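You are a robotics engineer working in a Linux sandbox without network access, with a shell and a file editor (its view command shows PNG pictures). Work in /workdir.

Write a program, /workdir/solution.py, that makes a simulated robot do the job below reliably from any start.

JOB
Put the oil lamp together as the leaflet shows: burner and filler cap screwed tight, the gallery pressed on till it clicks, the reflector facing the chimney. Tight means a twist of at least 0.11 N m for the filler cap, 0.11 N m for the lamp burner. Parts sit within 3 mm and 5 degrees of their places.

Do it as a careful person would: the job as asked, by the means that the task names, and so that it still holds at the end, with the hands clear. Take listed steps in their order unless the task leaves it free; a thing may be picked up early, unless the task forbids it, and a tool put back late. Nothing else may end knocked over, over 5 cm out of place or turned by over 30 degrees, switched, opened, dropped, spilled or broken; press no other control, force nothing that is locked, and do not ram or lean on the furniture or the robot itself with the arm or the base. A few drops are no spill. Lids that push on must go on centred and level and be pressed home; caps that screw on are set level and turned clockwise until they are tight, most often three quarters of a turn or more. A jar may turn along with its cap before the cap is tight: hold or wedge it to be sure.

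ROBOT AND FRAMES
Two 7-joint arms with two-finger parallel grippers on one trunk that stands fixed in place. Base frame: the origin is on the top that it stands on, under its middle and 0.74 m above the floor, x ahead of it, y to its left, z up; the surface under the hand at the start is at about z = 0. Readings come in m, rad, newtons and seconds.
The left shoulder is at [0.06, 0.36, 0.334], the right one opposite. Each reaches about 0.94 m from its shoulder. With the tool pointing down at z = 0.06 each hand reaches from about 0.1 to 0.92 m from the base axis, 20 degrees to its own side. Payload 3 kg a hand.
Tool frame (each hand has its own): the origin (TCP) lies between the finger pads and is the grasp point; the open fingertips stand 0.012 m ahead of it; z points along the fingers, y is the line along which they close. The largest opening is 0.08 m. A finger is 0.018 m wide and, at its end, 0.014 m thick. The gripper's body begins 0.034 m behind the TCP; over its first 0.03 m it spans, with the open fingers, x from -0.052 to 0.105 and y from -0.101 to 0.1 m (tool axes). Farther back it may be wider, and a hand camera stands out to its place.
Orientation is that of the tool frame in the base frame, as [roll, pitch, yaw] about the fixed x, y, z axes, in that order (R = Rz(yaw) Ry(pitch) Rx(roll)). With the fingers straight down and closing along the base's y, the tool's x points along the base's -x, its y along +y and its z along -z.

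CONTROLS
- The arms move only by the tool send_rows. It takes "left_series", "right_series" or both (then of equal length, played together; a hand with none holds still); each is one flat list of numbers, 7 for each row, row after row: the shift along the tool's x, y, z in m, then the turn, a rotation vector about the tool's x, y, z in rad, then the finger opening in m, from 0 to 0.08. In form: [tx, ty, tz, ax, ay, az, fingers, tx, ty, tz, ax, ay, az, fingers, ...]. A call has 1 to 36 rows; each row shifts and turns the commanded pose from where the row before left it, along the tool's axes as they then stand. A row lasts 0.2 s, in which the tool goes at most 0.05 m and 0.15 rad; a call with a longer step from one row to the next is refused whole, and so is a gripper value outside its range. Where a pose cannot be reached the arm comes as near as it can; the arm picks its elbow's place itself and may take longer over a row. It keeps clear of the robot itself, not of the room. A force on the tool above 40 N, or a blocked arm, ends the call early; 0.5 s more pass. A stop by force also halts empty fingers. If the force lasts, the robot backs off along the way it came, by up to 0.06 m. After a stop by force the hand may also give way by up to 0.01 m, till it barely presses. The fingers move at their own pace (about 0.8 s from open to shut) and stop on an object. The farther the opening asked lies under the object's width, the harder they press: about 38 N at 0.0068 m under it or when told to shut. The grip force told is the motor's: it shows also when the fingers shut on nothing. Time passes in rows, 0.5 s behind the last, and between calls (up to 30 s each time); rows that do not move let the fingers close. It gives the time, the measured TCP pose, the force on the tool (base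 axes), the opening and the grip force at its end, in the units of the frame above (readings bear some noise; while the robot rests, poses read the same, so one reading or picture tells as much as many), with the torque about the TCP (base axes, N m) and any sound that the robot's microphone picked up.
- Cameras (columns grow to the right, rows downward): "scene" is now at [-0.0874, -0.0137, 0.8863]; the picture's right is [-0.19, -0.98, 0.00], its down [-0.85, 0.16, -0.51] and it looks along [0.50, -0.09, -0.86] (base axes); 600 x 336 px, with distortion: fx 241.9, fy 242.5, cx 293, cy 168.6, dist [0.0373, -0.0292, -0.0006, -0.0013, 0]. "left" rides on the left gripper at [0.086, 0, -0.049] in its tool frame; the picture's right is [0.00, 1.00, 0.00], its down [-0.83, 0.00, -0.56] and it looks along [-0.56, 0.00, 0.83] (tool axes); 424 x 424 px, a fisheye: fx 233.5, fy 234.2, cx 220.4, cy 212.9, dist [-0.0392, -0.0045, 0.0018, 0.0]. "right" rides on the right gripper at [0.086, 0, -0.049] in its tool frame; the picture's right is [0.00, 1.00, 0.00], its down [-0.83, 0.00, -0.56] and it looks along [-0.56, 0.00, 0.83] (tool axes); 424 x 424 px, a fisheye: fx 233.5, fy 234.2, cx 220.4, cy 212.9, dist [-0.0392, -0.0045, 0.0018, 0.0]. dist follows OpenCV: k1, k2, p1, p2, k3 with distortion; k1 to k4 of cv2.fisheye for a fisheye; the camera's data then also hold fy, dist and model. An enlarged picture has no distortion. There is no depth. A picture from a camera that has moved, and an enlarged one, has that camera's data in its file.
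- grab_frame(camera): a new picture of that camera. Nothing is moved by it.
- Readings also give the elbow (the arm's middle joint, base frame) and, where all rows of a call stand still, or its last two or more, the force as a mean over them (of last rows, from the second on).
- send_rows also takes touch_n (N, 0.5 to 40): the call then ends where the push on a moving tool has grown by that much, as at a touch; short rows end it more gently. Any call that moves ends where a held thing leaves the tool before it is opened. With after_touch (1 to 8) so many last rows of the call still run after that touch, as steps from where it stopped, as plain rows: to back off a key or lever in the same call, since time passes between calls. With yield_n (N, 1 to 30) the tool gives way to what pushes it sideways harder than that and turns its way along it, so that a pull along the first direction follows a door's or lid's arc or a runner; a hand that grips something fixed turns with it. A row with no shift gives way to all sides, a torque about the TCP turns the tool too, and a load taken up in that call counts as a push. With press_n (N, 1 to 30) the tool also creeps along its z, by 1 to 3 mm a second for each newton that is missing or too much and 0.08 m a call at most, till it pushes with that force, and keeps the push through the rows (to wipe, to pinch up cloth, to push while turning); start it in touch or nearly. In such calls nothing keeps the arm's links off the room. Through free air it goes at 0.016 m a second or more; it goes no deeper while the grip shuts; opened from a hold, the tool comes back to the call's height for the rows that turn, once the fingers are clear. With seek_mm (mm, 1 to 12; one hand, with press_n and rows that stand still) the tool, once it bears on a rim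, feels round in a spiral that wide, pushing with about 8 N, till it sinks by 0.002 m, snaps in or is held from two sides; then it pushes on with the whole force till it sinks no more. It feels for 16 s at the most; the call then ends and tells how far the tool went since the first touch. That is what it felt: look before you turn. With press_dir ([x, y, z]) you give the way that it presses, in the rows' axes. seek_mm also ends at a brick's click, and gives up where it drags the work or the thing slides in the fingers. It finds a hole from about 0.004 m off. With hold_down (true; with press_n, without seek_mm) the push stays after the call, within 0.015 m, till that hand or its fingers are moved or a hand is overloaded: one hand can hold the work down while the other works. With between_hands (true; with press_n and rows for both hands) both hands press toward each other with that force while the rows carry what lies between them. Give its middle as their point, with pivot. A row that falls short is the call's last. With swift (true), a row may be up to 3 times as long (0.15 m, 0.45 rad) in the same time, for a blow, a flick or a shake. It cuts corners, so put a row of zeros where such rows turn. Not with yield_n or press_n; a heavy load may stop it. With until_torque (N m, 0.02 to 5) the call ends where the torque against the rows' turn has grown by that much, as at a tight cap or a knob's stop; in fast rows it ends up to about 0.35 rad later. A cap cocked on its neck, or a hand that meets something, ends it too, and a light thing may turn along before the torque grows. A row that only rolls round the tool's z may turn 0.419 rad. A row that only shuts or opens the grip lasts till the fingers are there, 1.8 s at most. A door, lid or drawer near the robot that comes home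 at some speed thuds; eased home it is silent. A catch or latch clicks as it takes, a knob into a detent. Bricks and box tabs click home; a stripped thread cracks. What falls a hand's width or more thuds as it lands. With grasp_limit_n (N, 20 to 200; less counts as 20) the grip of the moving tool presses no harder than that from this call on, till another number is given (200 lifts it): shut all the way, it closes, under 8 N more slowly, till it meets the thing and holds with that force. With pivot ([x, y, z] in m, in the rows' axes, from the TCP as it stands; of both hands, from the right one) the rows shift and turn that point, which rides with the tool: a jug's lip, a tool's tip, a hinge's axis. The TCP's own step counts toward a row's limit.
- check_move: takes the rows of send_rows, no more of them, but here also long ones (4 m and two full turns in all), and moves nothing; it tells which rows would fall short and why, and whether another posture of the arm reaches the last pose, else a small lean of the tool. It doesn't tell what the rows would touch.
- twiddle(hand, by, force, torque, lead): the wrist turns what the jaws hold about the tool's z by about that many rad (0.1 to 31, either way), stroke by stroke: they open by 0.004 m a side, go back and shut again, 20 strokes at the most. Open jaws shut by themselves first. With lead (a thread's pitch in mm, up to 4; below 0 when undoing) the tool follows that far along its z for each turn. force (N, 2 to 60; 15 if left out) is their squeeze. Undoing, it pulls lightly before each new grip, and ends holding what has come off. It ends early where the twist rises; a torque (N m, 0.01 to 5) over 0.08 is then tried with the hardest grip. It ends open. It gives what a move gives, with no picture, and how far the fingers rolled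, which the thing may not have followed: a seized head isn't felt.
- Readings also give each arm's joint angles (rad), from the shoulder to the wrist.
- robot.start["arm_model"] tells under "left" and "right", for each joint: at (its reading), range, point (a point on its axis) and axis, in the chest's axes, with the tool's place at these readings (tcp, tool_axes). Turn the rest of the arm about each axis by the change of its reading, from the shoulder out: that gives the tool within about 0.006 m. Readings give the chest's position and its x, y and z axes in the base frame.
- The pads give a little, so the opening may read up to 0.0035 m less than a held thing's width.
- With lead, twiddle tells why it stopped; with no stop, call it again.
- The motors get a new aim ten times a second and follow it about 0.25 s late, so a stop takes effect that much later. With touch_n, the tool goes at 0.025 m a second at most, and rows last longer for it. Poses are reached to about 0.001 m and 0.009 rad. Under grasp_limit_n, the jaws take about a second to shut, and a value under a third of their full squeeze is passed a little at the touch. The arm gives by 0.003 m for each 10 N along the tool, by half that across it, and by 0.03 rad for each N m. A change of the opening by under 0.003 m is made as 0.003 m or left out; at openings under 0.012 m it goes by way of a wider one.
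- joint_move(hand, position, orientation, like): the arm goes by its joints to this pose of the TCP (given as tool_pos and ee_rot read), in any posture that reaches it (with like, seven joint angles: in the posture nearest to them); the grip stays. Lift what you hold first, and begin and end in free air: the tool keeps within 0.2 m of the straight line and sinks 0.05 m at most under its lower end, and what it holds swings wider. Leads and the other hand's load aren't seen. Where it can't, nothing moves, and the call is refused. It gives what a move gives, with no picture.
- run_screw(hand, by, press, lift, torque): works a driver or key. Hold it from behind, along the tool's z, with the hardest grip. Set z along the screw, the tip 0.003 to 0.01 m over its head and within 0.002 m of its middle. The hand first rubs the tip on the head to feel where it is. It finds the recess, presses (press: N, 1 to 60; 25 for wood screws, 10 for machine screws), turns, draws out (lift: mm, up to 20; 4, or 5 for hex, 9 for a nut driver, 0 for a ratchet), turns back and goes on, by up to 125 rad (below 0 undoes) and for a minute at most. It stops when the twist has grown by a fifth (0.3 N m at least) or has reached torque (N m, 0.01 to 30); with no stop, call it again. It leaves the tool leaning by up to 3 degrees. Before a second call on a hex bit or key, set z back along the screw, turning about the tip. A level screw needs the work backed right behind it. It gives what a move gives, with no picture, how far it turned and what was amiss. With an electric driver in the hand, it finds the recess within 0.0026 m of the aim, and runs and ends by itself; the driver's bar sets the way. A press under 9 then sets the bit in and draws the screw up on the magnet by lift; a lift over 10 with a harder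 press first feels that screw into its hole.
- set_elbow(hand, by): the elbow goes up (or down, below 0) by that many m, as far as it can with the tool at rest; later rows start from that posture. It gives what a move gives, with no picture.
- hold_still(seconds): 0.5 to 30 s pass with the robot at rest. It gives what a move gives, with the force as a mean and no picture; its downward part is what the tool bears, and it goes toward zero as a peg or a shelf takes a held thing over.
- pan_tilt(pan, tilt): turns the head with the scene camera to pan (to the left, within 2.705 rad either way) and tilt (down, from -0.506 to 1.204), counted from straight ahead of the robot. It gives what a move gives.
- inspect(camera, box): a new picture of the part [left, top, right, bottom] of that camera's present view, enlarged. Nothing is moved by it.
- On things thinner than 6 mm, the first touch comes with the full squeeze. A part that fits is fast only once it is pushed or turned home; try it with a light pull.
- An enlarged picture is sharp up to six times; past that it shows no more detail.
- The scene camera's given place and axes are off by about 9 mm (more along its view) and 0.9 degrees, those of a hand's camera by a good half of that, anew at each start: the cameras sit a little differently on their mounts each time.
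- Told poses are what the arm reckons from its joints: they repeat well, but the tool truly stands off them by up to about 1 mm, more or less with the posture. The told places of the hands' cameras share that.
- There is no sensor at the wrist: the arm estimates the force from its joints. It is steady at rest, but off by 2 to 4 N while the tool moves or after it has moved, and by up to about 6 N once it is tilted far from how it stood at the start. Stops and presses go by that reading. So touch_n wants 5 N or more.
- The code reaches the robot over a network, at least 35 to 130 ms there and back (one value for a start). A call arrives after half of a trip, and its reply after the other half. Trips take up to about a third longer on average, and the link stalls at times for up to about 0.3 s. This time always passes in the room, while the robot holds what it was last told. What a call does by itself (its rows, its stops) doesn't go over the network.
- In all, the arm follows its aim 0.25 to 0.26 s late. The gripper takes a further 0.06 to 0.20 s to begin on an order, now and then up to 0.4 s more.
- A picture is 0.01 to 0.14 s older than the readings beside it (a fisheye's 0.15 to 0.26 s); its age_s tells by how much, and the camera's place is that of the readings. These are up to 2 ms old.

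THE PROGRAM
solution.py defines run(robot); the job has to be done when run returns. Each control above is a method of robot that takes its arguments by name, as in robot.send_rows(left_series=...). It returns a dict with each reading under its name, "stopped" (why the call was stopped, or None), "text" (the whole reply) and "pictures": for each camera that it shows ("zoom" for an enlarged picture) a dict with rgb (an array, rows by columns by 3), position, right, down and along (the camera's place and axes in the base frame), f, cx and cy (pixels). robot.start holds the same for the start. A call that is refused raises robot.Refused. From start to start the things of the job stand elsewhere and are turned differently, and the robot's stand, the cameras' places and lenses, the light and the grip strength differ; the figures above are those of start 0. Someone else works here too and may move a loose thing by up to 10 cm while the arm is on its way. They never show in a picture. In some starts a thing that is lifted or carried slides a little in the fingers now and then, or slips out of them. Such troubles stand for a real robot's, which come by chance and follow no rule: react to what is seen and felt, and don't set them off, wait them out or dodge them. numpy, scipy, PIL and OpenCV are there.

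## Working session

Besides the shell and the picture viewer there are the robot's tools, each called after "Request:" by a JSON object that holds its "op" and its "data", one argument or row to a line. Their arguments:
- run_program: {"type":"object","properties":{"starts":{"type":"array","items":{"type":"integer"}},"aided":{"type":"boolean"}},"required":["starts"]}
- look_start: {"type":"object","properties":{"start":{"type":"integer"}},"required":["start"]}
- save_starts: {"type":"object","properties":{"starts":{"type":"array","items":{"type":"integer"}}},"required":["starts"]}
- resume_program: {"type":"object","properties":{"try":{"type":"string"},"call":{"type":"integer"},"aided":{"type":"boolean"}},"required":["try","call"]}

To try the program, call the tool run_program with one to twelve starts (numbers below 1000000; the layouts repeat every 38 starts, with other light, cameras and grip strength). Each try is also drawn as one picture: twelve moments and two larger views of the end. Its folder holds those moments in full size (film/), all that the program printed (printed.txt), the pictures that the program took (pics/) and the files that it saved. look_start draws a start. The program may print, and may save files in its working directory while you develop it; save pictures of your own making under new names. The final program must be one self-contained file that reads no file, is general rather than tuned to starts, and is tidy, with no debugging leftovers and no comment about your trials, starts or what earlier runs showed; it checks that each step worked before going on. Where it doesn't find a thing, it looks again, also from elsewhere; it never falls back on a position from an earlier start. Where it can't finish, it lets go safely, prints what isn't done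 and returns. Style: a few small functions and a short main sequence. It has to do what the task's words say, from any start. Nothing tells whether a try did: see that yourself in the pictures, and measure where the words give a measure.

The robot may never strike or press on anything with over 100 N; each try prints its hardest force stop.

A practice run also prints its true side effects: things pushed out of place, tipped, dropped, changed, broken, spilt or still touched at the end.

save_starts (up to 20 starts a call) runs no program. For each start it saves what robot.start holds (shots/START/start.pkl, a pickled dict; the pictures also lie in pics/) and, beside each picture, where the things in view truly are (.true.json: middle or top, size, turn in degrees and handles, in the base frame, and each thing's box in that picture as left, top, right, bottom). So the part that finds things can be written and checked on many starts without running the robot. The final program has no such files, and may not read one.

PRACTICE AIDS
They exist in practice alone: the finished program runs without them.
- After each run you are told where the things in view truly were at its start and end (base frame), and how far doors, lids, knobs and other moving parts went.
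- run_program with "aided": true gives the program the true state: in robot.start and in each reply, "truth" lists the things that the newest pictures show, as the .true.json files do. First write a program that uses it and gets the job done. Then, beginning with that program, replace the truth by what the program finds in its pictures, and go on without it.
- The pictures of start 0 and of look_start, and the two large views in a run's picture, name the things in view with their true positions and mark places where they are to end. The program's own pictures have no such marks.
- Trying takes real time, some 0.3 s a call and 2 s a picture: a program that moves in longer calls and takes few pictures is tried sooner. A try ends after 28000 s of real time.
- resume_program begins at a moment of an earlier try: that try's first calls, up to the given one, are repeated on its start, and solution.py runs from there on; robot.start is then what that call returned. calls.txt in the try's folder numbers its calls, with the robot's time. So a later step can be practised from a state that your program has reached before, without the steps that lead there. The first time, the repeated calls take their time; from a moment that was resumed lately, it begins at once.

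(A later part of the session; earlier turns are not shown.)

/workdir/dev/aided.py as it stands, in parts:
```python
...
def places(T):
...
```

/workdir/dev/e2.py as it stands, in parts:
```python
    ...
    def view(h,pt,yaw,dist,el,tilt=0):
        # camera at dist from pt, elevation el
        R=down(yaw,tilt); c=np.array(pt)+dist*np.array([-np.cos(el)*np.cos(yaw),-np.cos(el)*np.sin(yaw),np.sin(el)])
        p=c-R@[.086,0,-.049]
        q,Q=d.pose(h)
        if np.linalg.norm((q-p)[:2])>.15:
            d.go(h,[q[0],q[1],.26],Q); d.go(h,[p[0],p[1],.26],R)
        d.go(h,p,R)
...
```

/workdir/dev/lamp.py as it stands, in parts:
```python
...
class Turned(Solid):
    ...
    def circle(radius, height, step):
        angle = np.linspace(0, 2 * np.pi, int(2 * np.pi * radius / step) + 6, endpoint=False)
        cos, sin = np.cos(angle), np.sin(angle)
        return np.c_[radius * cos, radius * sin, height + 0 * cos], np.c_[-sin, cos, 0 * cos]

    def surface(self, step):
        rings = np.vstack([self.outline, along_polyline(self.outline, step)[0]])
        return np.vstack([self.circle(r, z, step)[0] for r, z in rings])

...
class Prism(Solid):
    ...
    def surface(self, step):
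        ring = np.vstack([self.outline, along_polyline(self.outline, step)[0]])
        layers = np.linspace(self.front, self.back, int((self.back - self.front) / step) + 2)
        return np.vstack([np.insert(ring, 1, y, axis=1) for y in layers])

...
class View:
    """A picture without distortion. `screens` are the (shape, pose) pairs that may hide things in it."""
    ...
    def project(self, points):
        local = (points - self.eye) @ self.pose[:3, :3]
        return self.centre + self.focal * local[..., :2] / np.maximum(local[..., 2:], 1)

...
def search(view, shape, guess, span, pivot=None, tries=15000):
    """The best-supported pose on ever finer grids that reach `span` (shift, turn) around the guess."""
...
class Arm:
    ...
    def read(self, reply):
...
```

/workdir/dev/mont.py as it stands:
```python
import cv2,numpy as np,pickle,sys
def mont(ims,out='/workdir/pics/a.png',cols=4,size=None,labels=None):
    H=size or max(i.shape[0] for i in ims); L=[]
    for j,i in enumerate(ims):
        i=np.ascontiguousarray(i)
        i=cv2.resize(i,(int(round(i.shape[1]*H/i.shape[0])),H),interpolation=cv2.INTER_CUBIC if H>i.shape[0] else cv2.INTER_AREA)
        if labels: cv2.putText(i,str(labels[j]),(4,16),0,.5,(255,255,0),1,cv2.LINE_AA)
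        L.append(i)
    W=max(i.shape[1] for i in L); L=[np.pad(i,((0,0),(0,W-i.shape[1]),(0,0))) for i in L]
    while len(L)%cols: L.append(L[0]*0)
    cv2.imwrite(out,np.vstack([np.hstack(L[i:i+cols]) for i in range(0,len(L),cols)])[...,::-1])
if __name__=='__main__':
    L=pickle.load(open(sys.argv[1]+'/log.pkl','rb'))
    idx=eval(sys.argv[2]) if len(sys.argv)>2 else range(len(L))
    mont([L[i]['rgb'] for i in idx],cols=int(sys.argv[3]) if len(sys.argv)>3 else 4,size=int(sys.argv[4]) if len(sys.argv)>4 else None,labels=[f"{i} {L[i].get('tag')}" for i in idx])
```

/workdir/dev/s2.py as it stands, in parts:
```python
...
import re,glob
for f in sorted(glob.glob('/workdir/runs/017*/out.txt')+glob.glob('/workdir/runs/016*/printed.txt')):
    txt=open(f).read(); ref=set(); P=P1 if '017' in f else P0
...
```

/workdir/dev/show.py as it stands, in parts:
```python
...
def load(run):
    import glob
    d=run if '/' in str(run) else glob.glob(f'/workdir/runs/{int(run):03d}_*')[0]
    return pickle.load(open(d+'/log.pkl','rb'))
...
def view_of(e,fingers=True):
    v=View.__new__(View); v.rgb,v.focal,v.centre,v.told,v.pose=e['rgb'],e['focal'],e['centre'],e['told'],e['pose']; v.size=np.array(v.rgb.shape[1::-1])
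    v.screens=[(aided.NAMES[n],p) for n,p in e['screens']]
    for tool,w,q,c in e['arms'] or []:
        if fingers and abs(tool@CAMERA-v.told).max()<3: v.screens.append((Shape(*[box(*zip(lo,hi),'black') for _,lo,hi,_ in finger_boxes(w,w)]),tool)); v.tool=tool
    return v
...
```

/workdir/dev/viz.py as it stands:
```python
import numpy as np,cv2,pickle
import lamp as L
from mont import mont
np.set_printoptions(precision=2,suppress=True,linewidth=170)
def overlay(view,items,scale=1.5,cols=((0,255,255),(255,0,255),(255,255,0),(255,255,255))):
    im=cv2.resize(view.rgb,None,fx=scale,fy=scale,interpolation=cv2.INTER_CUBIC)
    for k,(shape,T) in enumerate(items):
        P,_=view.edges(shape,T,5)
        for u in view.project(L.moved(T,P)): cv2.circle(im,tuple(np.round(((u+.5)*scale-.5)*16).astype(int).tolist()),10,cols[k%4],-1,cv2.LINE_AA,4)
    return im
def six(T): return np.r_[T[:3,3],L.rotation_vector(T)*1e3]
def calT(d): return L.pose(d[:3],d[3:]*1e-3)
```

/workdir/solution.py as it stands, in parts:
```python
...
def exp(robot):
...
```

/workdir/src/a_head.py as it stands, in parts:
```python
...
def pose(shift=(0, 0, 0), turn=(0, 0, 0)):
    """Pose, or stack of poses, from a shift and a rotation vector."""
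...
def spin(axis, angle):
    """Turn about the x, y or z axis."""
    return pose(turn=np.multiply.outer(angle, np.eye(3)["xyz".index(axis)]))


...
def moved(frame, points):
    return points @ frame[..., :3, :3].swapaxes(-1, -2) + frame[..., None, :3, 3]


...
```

```bash
cd /workdir/dev; cat > q2.py <<'E'
import aided,pickle
from aided import *
for s in range(38):
    st=pickle.load(open(f'/workdir/shots/{s}/start.pkl','rb')); print(s,[(np.array(st[a+'_tool_pos'])*1e3).round().tolist() for a in('left','right')],end=' | ')
E
python3 q2.py; cat > top.py <<'E'
from viz import *
import aided
from show import *
def top_view(views,low,high,px=0.9):
    eye=views[0].eye; v=View.__new__(View)
    v.pose=pose(eye)@spin('z',-np.pi/2)@spin('x',np.pi); v.focal=eye[2]/px; v.centre=np.zeros(2); v.screens=[]
    c=v.project(np.array([[*low,0],[*high,0]],float)); v.centre=-c.min(0); v.size=np.ptp(c,axis=0).astype(int)
    K=lambda w:np.array([[w.focal,0,w.centre[0]],[0,w.focal,w.centre[1]],[0,0,1]])
    tot=np.zeros((*v.size[::-1],4),np.float32)
    for w in views:
        H=K(v)@v.pose[:3,:3].T@w.pose[:3,:3]@inv(K(w))
        wt=np.outer(*[np.hanning(n) for n in w.rgb.shape[:2]]).astype(np.float32)[...,None]
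        tot+=cv2.warpPerspective(np.dstack([w.rgb*wt,wt]),H,tuple(v.size.tolist()))
    v.rgb=(tot[...,:3]/(tot[...,3:]+1e-9)).astype(np.uint8); return v
if __name__=='__main__':
    ims=[]
    for s in eval(sys.argv[1]):
        LOG,T=load(f'/workdir/runs/020_start{s}')
        for tag in sys.argv[2]:
            ims.append(cv2.resize(top_view([view_of(e,False) for e in LOG if e['tag']==tag],(-30,-650),(800,680)).rgb,None,fx=float(sys.argv[3]),fy=float(sys.argv[3]),interpolation=cv2.INTER_AREA))
    mont([i[:int(900*float(sys.argv[3])),:int(1450*float(sys.argv[3]))] for i in ims],cols=int(sys.argv[4]))
E
python3 top.py "[76,77,102]" AB 0.6 2
```

```text
0 [[485.0, 1.0, 368.0], [512.0, -471.0, 320.0]] | 1 [[596.0, 325.0, 320.0], [682.0, -129.0, 268.0]] | 2 [[670.0, 177.0, 330.0], [489.0, -266.0, 368.0]] | 3 [[503.0, 219.0, 304.0], [612.0, -307.0, 288.0]] | 4 [[540.0, 226.0, 269.0], [581.0, -331.0, 334.0]] | 5 [[600.0, 267.0, 317.0], [528.0, -255.0, 327.0]] | 6 [[612.0, -5.0, 346.0], [488.0, -491.0, 344.0]] | 7 [[624.0, 189.0, 307.0], [538.0, -447.0, 274.0]] | 8 [[460.0, 490.0, 339.0], [577.0, 81.0, 353.0]] | 9 [[670.0, 28.0, 307.0], [416.0, -349.0, 309.0]] | 10 [[595.0, 258.0, 322.0], [585.0, -251.0, 359.0]] | 11 [[645.0, 207.0, 310.0], [634.0, -269.0, 274.0]] | 12 [[571.0, 263.0, 319.0], [556.0, -251.0, 263.0]] | 13 [[492.0, 291.0, 317.0], [617.0, -180.0, 337.0]] | 14 [[551.0, 99.0, 286.0], [454.0, -301.0, 352.0]] | 15 [[409.0, 415.0, 372.0], [557.0, 46.0, 349.0]] | 16 [[537.0, 417.0, 321.0], [672.0, -152.0, 272.0]] | 17 [[421.0, 343.0, 359.0], [659.0, -112.0, 298.0]] | 18 [[448.0, 285.0, 324.0], [609.0, -180.0, 270.0]] | 19 [[486.0, 463.0, 263.0], [546.0, 28.0, 353.0]] | 20 [[639.0, 177.0, 343.0], [579.0, -335.0, 372.0]] | 21 [[564.0, 312.0, 276.0], [616.0, -191.0, 339.0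]] | 22 [[516.0, 191.0, 321.0], [554.0, -291.0, 312.0]] | 23 [[545.0, 129.0, 366.0], [484.0, -250.0, 358.0]] | 24 [[558.0, 266.0, 371.0], [597.0, -292.0, 310.0]] | 25 [[607.0, 305.0, 318.0], [506.0, -158.0, 336.0]] | 26 [[461.0, 489.0, 304.0], [484.0, -30.0, 350.0]] | 27 [[667.0, 4.0, 316.0], [385.0, -428.0, 338.0]] | 28 [[417.0, 460.0, 353.0], [589.0, 81.0, 298.0]] | 29 [[545.0, 127.0, 367.0], [449.0, -332.0, 363.0]] | 30 [[562.0, 184.0, 363.0], [583.0, -258.0, 346.0]] | 31 [[598.0, 180.0, 308.0], [474.0, -261.0, 323.0]] | 32 [[572.0, 301.0, 272.0], [497.0, -203.0, 303.0]] | 33 [[529.0, 28.0, 358.0], [509.0, -391.0, 338.0]] | 34 [[686.0, 134.0, 331.0], [495.0, -363.0, 267.0]] | 35 [[602.0, 328.0, 275.0], [634.0, -281.0, 290.0]] | 36 [[574.0, 398.0, 278.0], [481.0, -60.0, 368.0]] | 37 [[516.0, 313.0, 302.0], [641.0, -194.0, 334.0]] | 
```

View /workdir/pics/a.png

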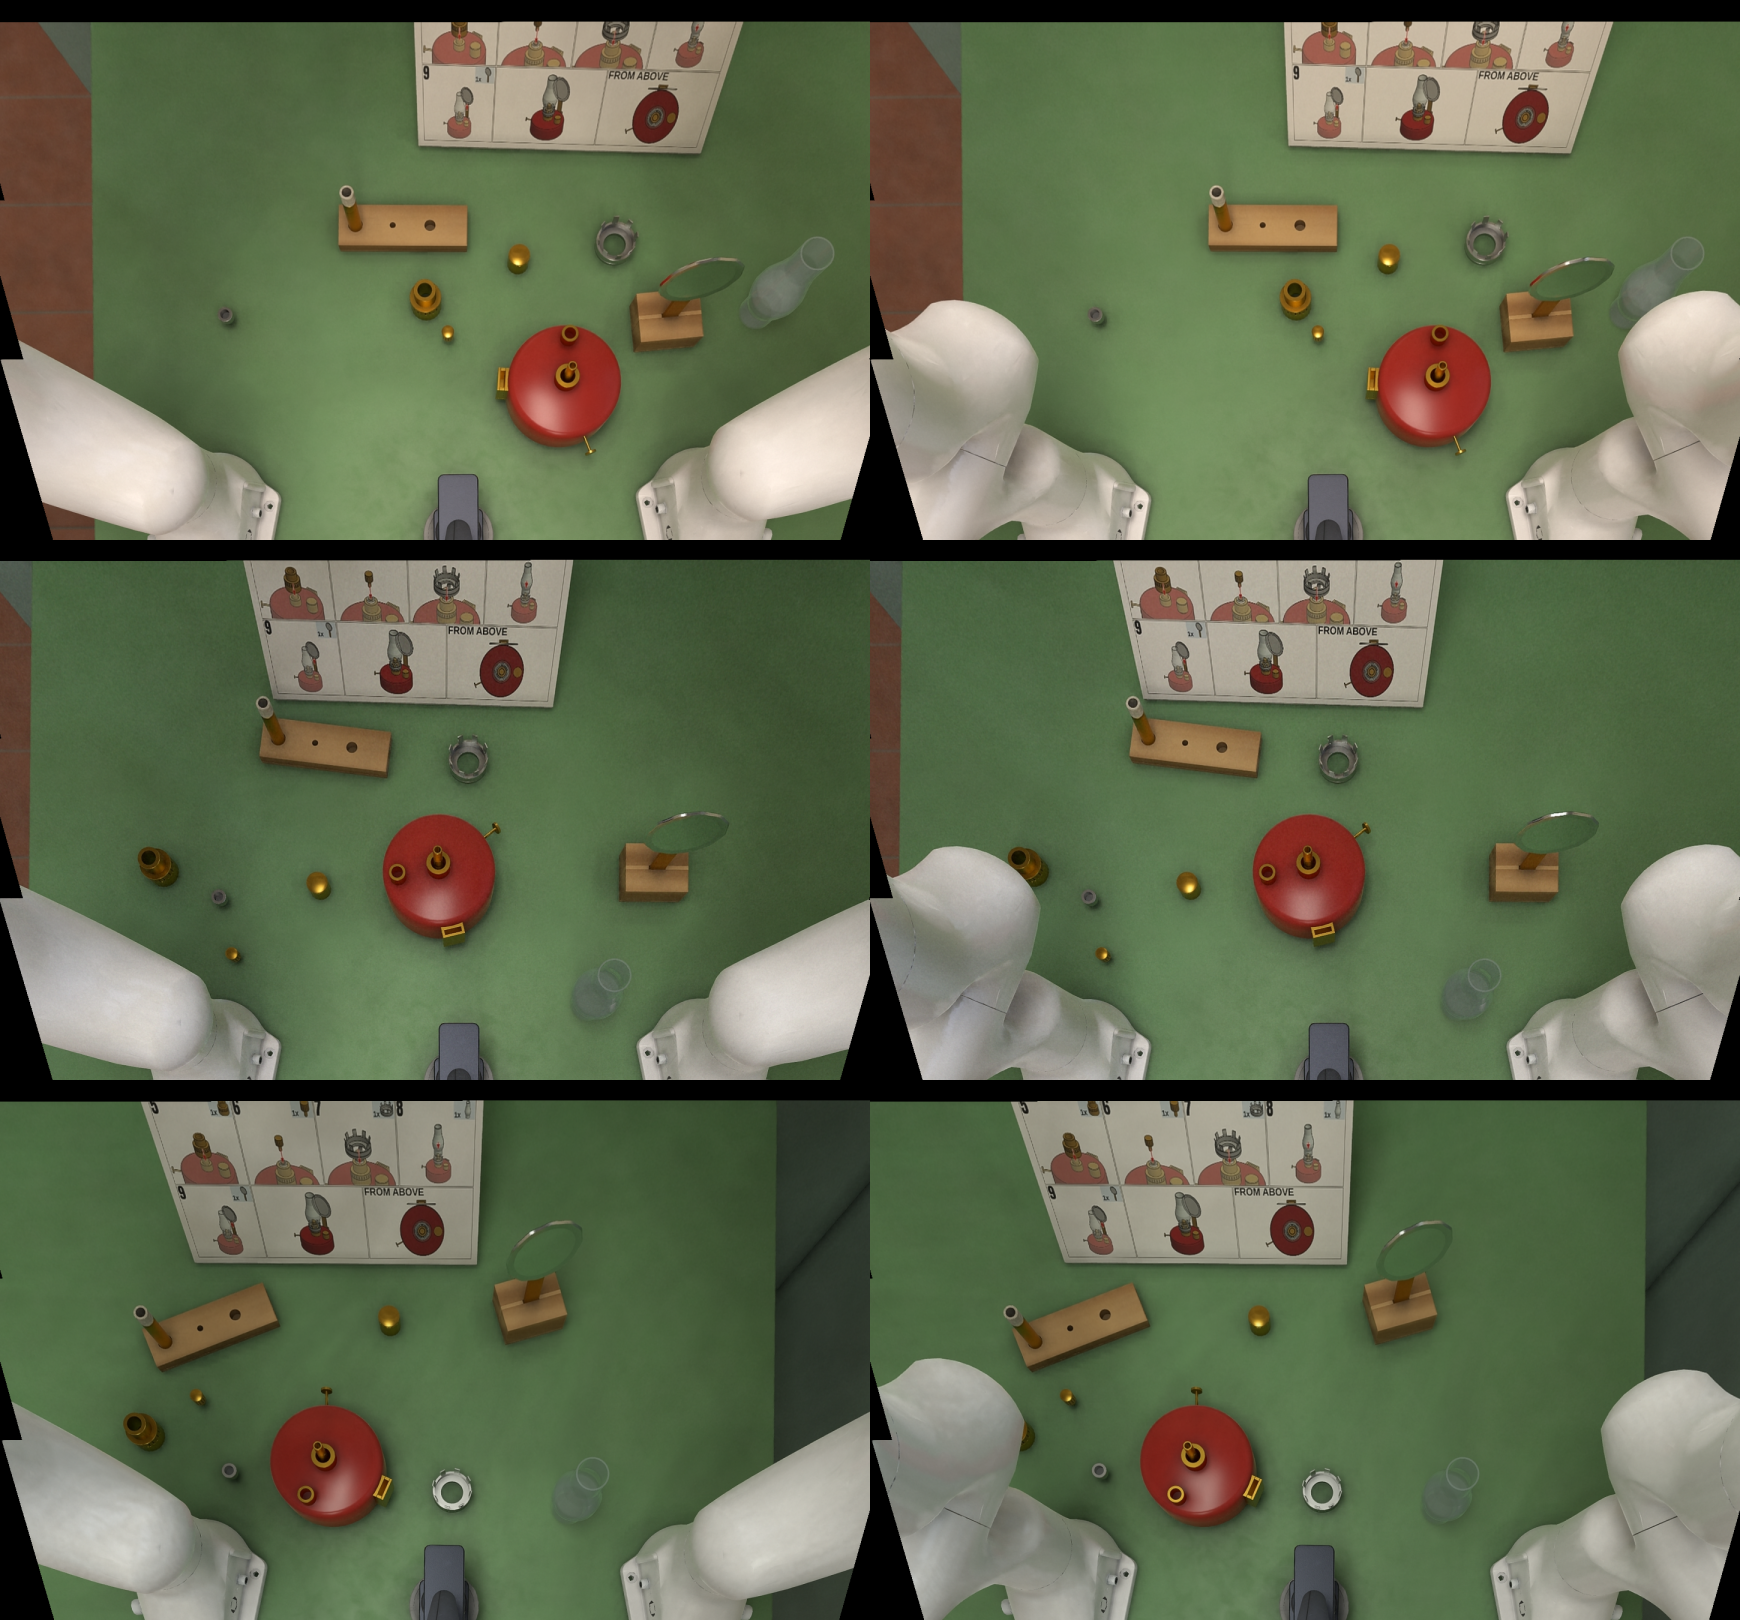

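```bash
cd /workdir/dev; cat > c1.py <<'E'
from top import *
import glob
def paint(view,shape,place):
    out={}
    for s in shape.solids:
        m=out.setdefault(s.colour,np.zeros(view.rgb.shape[:2],np.uint8))
        cv2.fillConvexPoly(m,cv2.convexHull(view.project(moved(place@s.place,s.surface(10))).round().astype(np.int32)),1)
    return out
import matplotlib; matplotlib.use('Agg'); import matplotlib.pyplot as plt
runs=sorted(glob.glob('/workdir/runs/020*')+glob.glob('/workdir/runs/017*')+glob.glob('/workdir/runs/016*'))
D={}
for r in runs:
    LOG,T=load(r); V=[view_of(e,False) for e in LOG if e['tag'] in('A','tile')]
    if not V: continue
    v=top_view(V,(-30,-650),(800,680),1.0); W=aided.places(T)
    f=search(v,FONT,W[FONT],(35,35,0,0,0,.05)); d=pose((f-W[FONT])[:3,3])
    lg=np.log(cv2.GaussianBlur(v.rgb.astype(np.float32),(0,0),1)+6); ch=lg[...,[0,2]]-lg[...,[1]]
    tab=np.median(ch[200:700,300:1000].reshape(-1,2),0); lum=np.median(lg[200:700,300:1000,1]); ch-=tab
    print(r[-11:],tab,np.exp(lum).round(),d[:2,3],ch[200:700,300:1000].reshape(-1,2)[norm(ch[200:700,300:1000].reshape(-1,2),axis=1)<.15].std(0))
    for sh in (FONT,SIEVE,CAP,BURNER,SPREADER,GALLERY,CHIMNEY,RACK,BLOCK,LEAFLET,WICK):
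        if sh not in W: continue
        p=search(v,sh,d@W[sh],(9,9,0,0,0,0)); m=paint(v,sh,p)[sh.solids[0].colour]; m=cv2.erode(m,np.ones((3,3),np.uint8))>0
        x=ch[m]; D.setdefault(aided.KEY[sh],[]).append(x[np.random.default_rng(0).choice(len(x),150)])
    D.setdefault('table',[]).append(ch[200:700,300:1000].reshape(-1,2)[np.random.default_rng(0).choice(350000,300)])
fig,ax=plt.subplots(3,4,figsize=(16,11))
for a,(k,x) in zip(ax.flat,D.items()):
    for y in x: a.plot(*y.T,'.',ms=2)
    a.set_title(k); a.set_xlim(-.3,2); a.set_ylim(-1.8,.9); a.grid()
plt.tight_layout(); plt.savefig('/workdir/pics/a.png',dpi=90)
E
python3 c1.py
```

```text
Traceback (most recent call last):
  File "/workdir/dev/c1.py", line 9, in <module>
    import matplotlib; matplotlib.use('Agg'); import matplotlib.pyplot as plt
    ^^^^^^^^^^^^^^^^^
ModuleNotFoundError: No module named 'matplotlib'
```

View /workdir/pics/a.png

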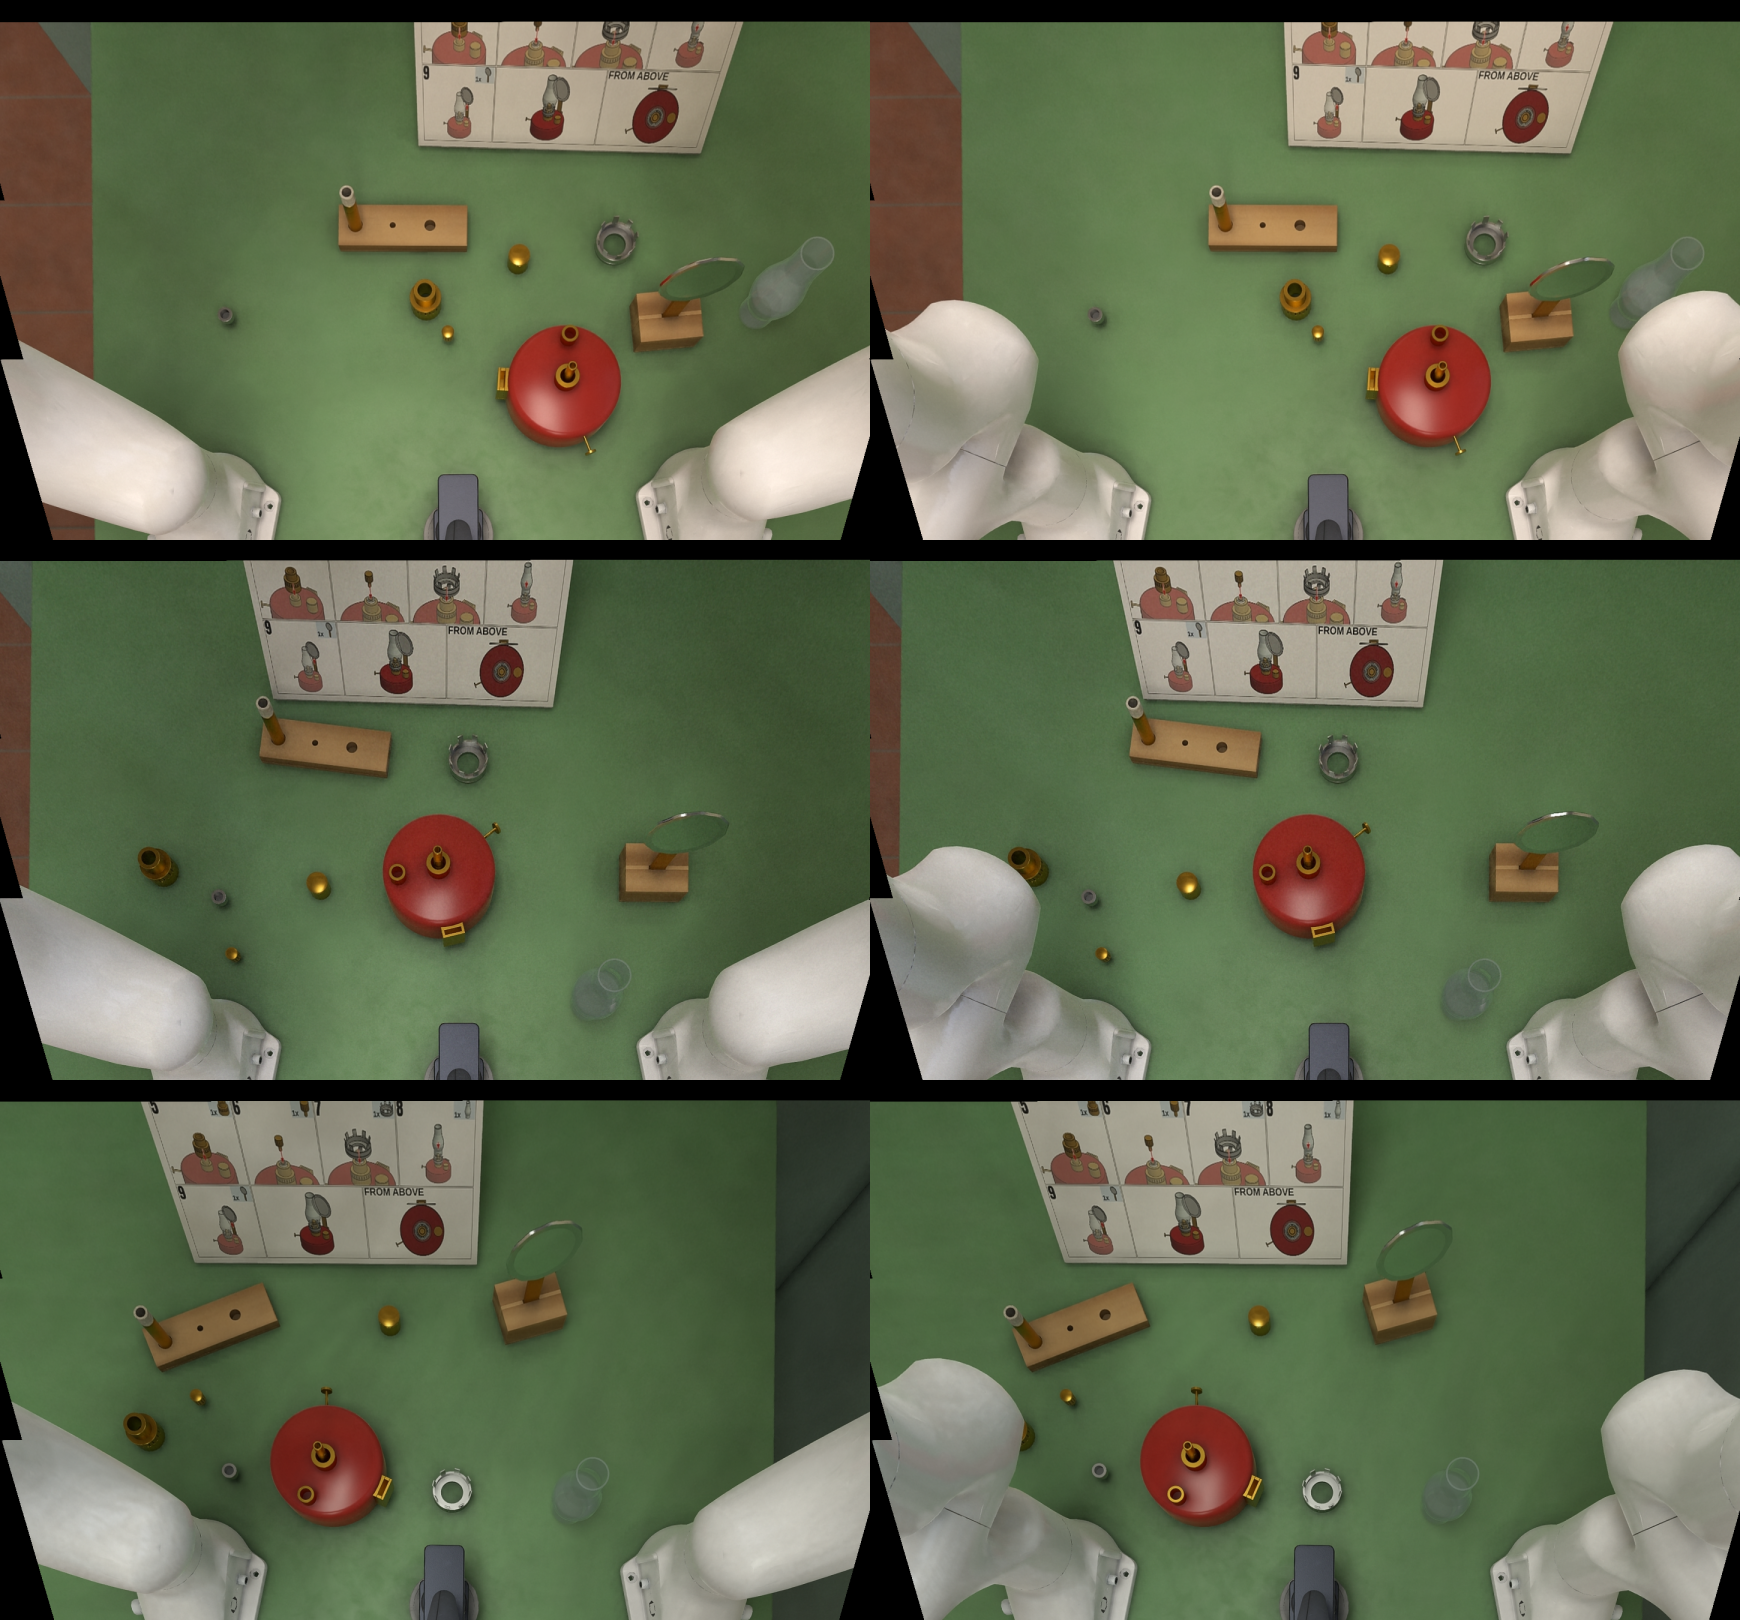

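```bash
cd /workdir/dev; python3 - <<'E'
s=open('c1.py').read()
s=s.replace("import matplotlib; matplotlib.use('Agg'); import matplotlib.pyplot as plt\n","")
s=s[:s.index('fig,ax')]+'''ims=[]
for k,x in D.items():
    im=np.zeros((324,300,3),np.uint8); f=lambda a,b:(int((a+.3)*120),int((.9-b)*120))
    for g in np.arange(-2,2.1,.5): cv2.line(im,f(g,-2),f(g,1),(60+60*(g==0),)*3 if 0 else (120,120,120) if g==0 else (50,50,50)); cv2.line(im,f(-1,g),f(3,g),(120,120,120) if g==0 else (50,50,50))
    for i,y in enumerate(x):
        c=tuple(np.random.default_rng(i).integers(80,255,3).tolist())
        for a,b in y: cv2.circle(im,f(a,b),0,c)
    ims.append(im); print(k,np.percentile(np.vstack(x),[10,50,90],axis=0).T.ravel())
mont(ims,cols=4,labels=list(D))
'''
open('c1.py','w').write(s)
E
python3 c1.py
```

```text
016_start10 [-0.22 -0.39] 134.0 [-3.9  18.83] [0.02 0.03]
016_start26 [-0.22 -0.37] 125.0 [-7.11 -6.92] [0.02 0.03]
016_start33 [-0.26 -0.38] 122.0 [-6.29 -2.13] [0.02 0.03]
/016_start5 [-0.24 -0.37] 141.0 [1.78 4.9 ] [0.02 0.03]
017_start38 [-0.25 -0.41] 125.0 [11.41  4.74] [0.02 0.02]
017_start48 [-0.24 -0.38] 133.0 [ 9.18 -0.8 ] [0.02 0.03]
017_start49 [-0.27 -0.39] 129.0 [23.8  13.55] [0.02 0.03]
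017_start55 [-0.25 -0.39] 126.0 [ -5.75 -14.65] [0.02 0.03]
017_start60 [-0.32 -0.31] 132.0 [-21.86   9.95] [0.02 0.03]
017_start62 [-0.22 -0.39] 132.0 [-18.42   0.04] [0.02 0.02]
017_start64 [-0.31 -0.35] 128.0 [31.61 -6.01] [0.02 0.03]
017_start74 [-0.24 -0.38] 125.0 [-2.29 14.67] [0.02 0.03]
20_start100 [-0.19 -0.43] 115.0 [ 11.02 -12.92] [0.02 0.02]
20_start102 [-0.25 -0.4 ] 106.0 [ 8.61 10.28] [0.02 0.03]
20_start110 [-0.23 -0.38] 115.0 [-4.08 -4.16] [0.02 0.02]
20_start113 [-0.27 -0.36] 125.0 [-13.67  -4.49] [0.02 0.03]
020_start76 [-0.2  -0.41] 124.0 [-5.9  -5.13] [0.02 0.02]
020_start77 [-0.23 -0.38] 112.0 [-20.71  -8.56] [0.02 0.03]
020_start79 [-0.24 -0.38] 115.0 [-4.91 -3.14] [0.02 0.02]
020_start87 [-0.3  -0.31] 125.0 [-13.98   5.02] [0.02 0.03]
020_start99 [-0.26 -0.33] 115.0 [7.37 0.13] [0.02 0.02]
oil lamp font [ 0.66  1.29  1.39 -0.06  0.18  0.31]
filler sieve [0.04 0.24 0.26 0.05 0.31 0.35]
filler cap [ 0.18  0.45  0.54 -0.94 -0.72 -0.3 ]
lamp burner [ 0.18  0.48  0.61 -1.27 -0.78 -0.4 ]
flame spreader [ 0.27  0.44  0.54 -0.84 -0.62 -0.28]
chimney gallery [0.01 0.21 0.25 0.03 0.25 0.33]
glass chimney [0.03 0.09 0.13 0.09 0.21 0.27]
lamp parts rack [ 0.44  0.47  0.51 -0.18 -0.03 -0.01]
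slotted block [ 0.38  0.48  0.54 -0.24 -0.08 -0.04]
lamp leaflet [0.22 0.27 0.37 0.25 0.29 0.39]
round wick [ 0.29  0.58  0.71 -1.3  -0.75  0.2 ]
table [-0.02  0.    0.48 -0.04  0.    0.23]
```

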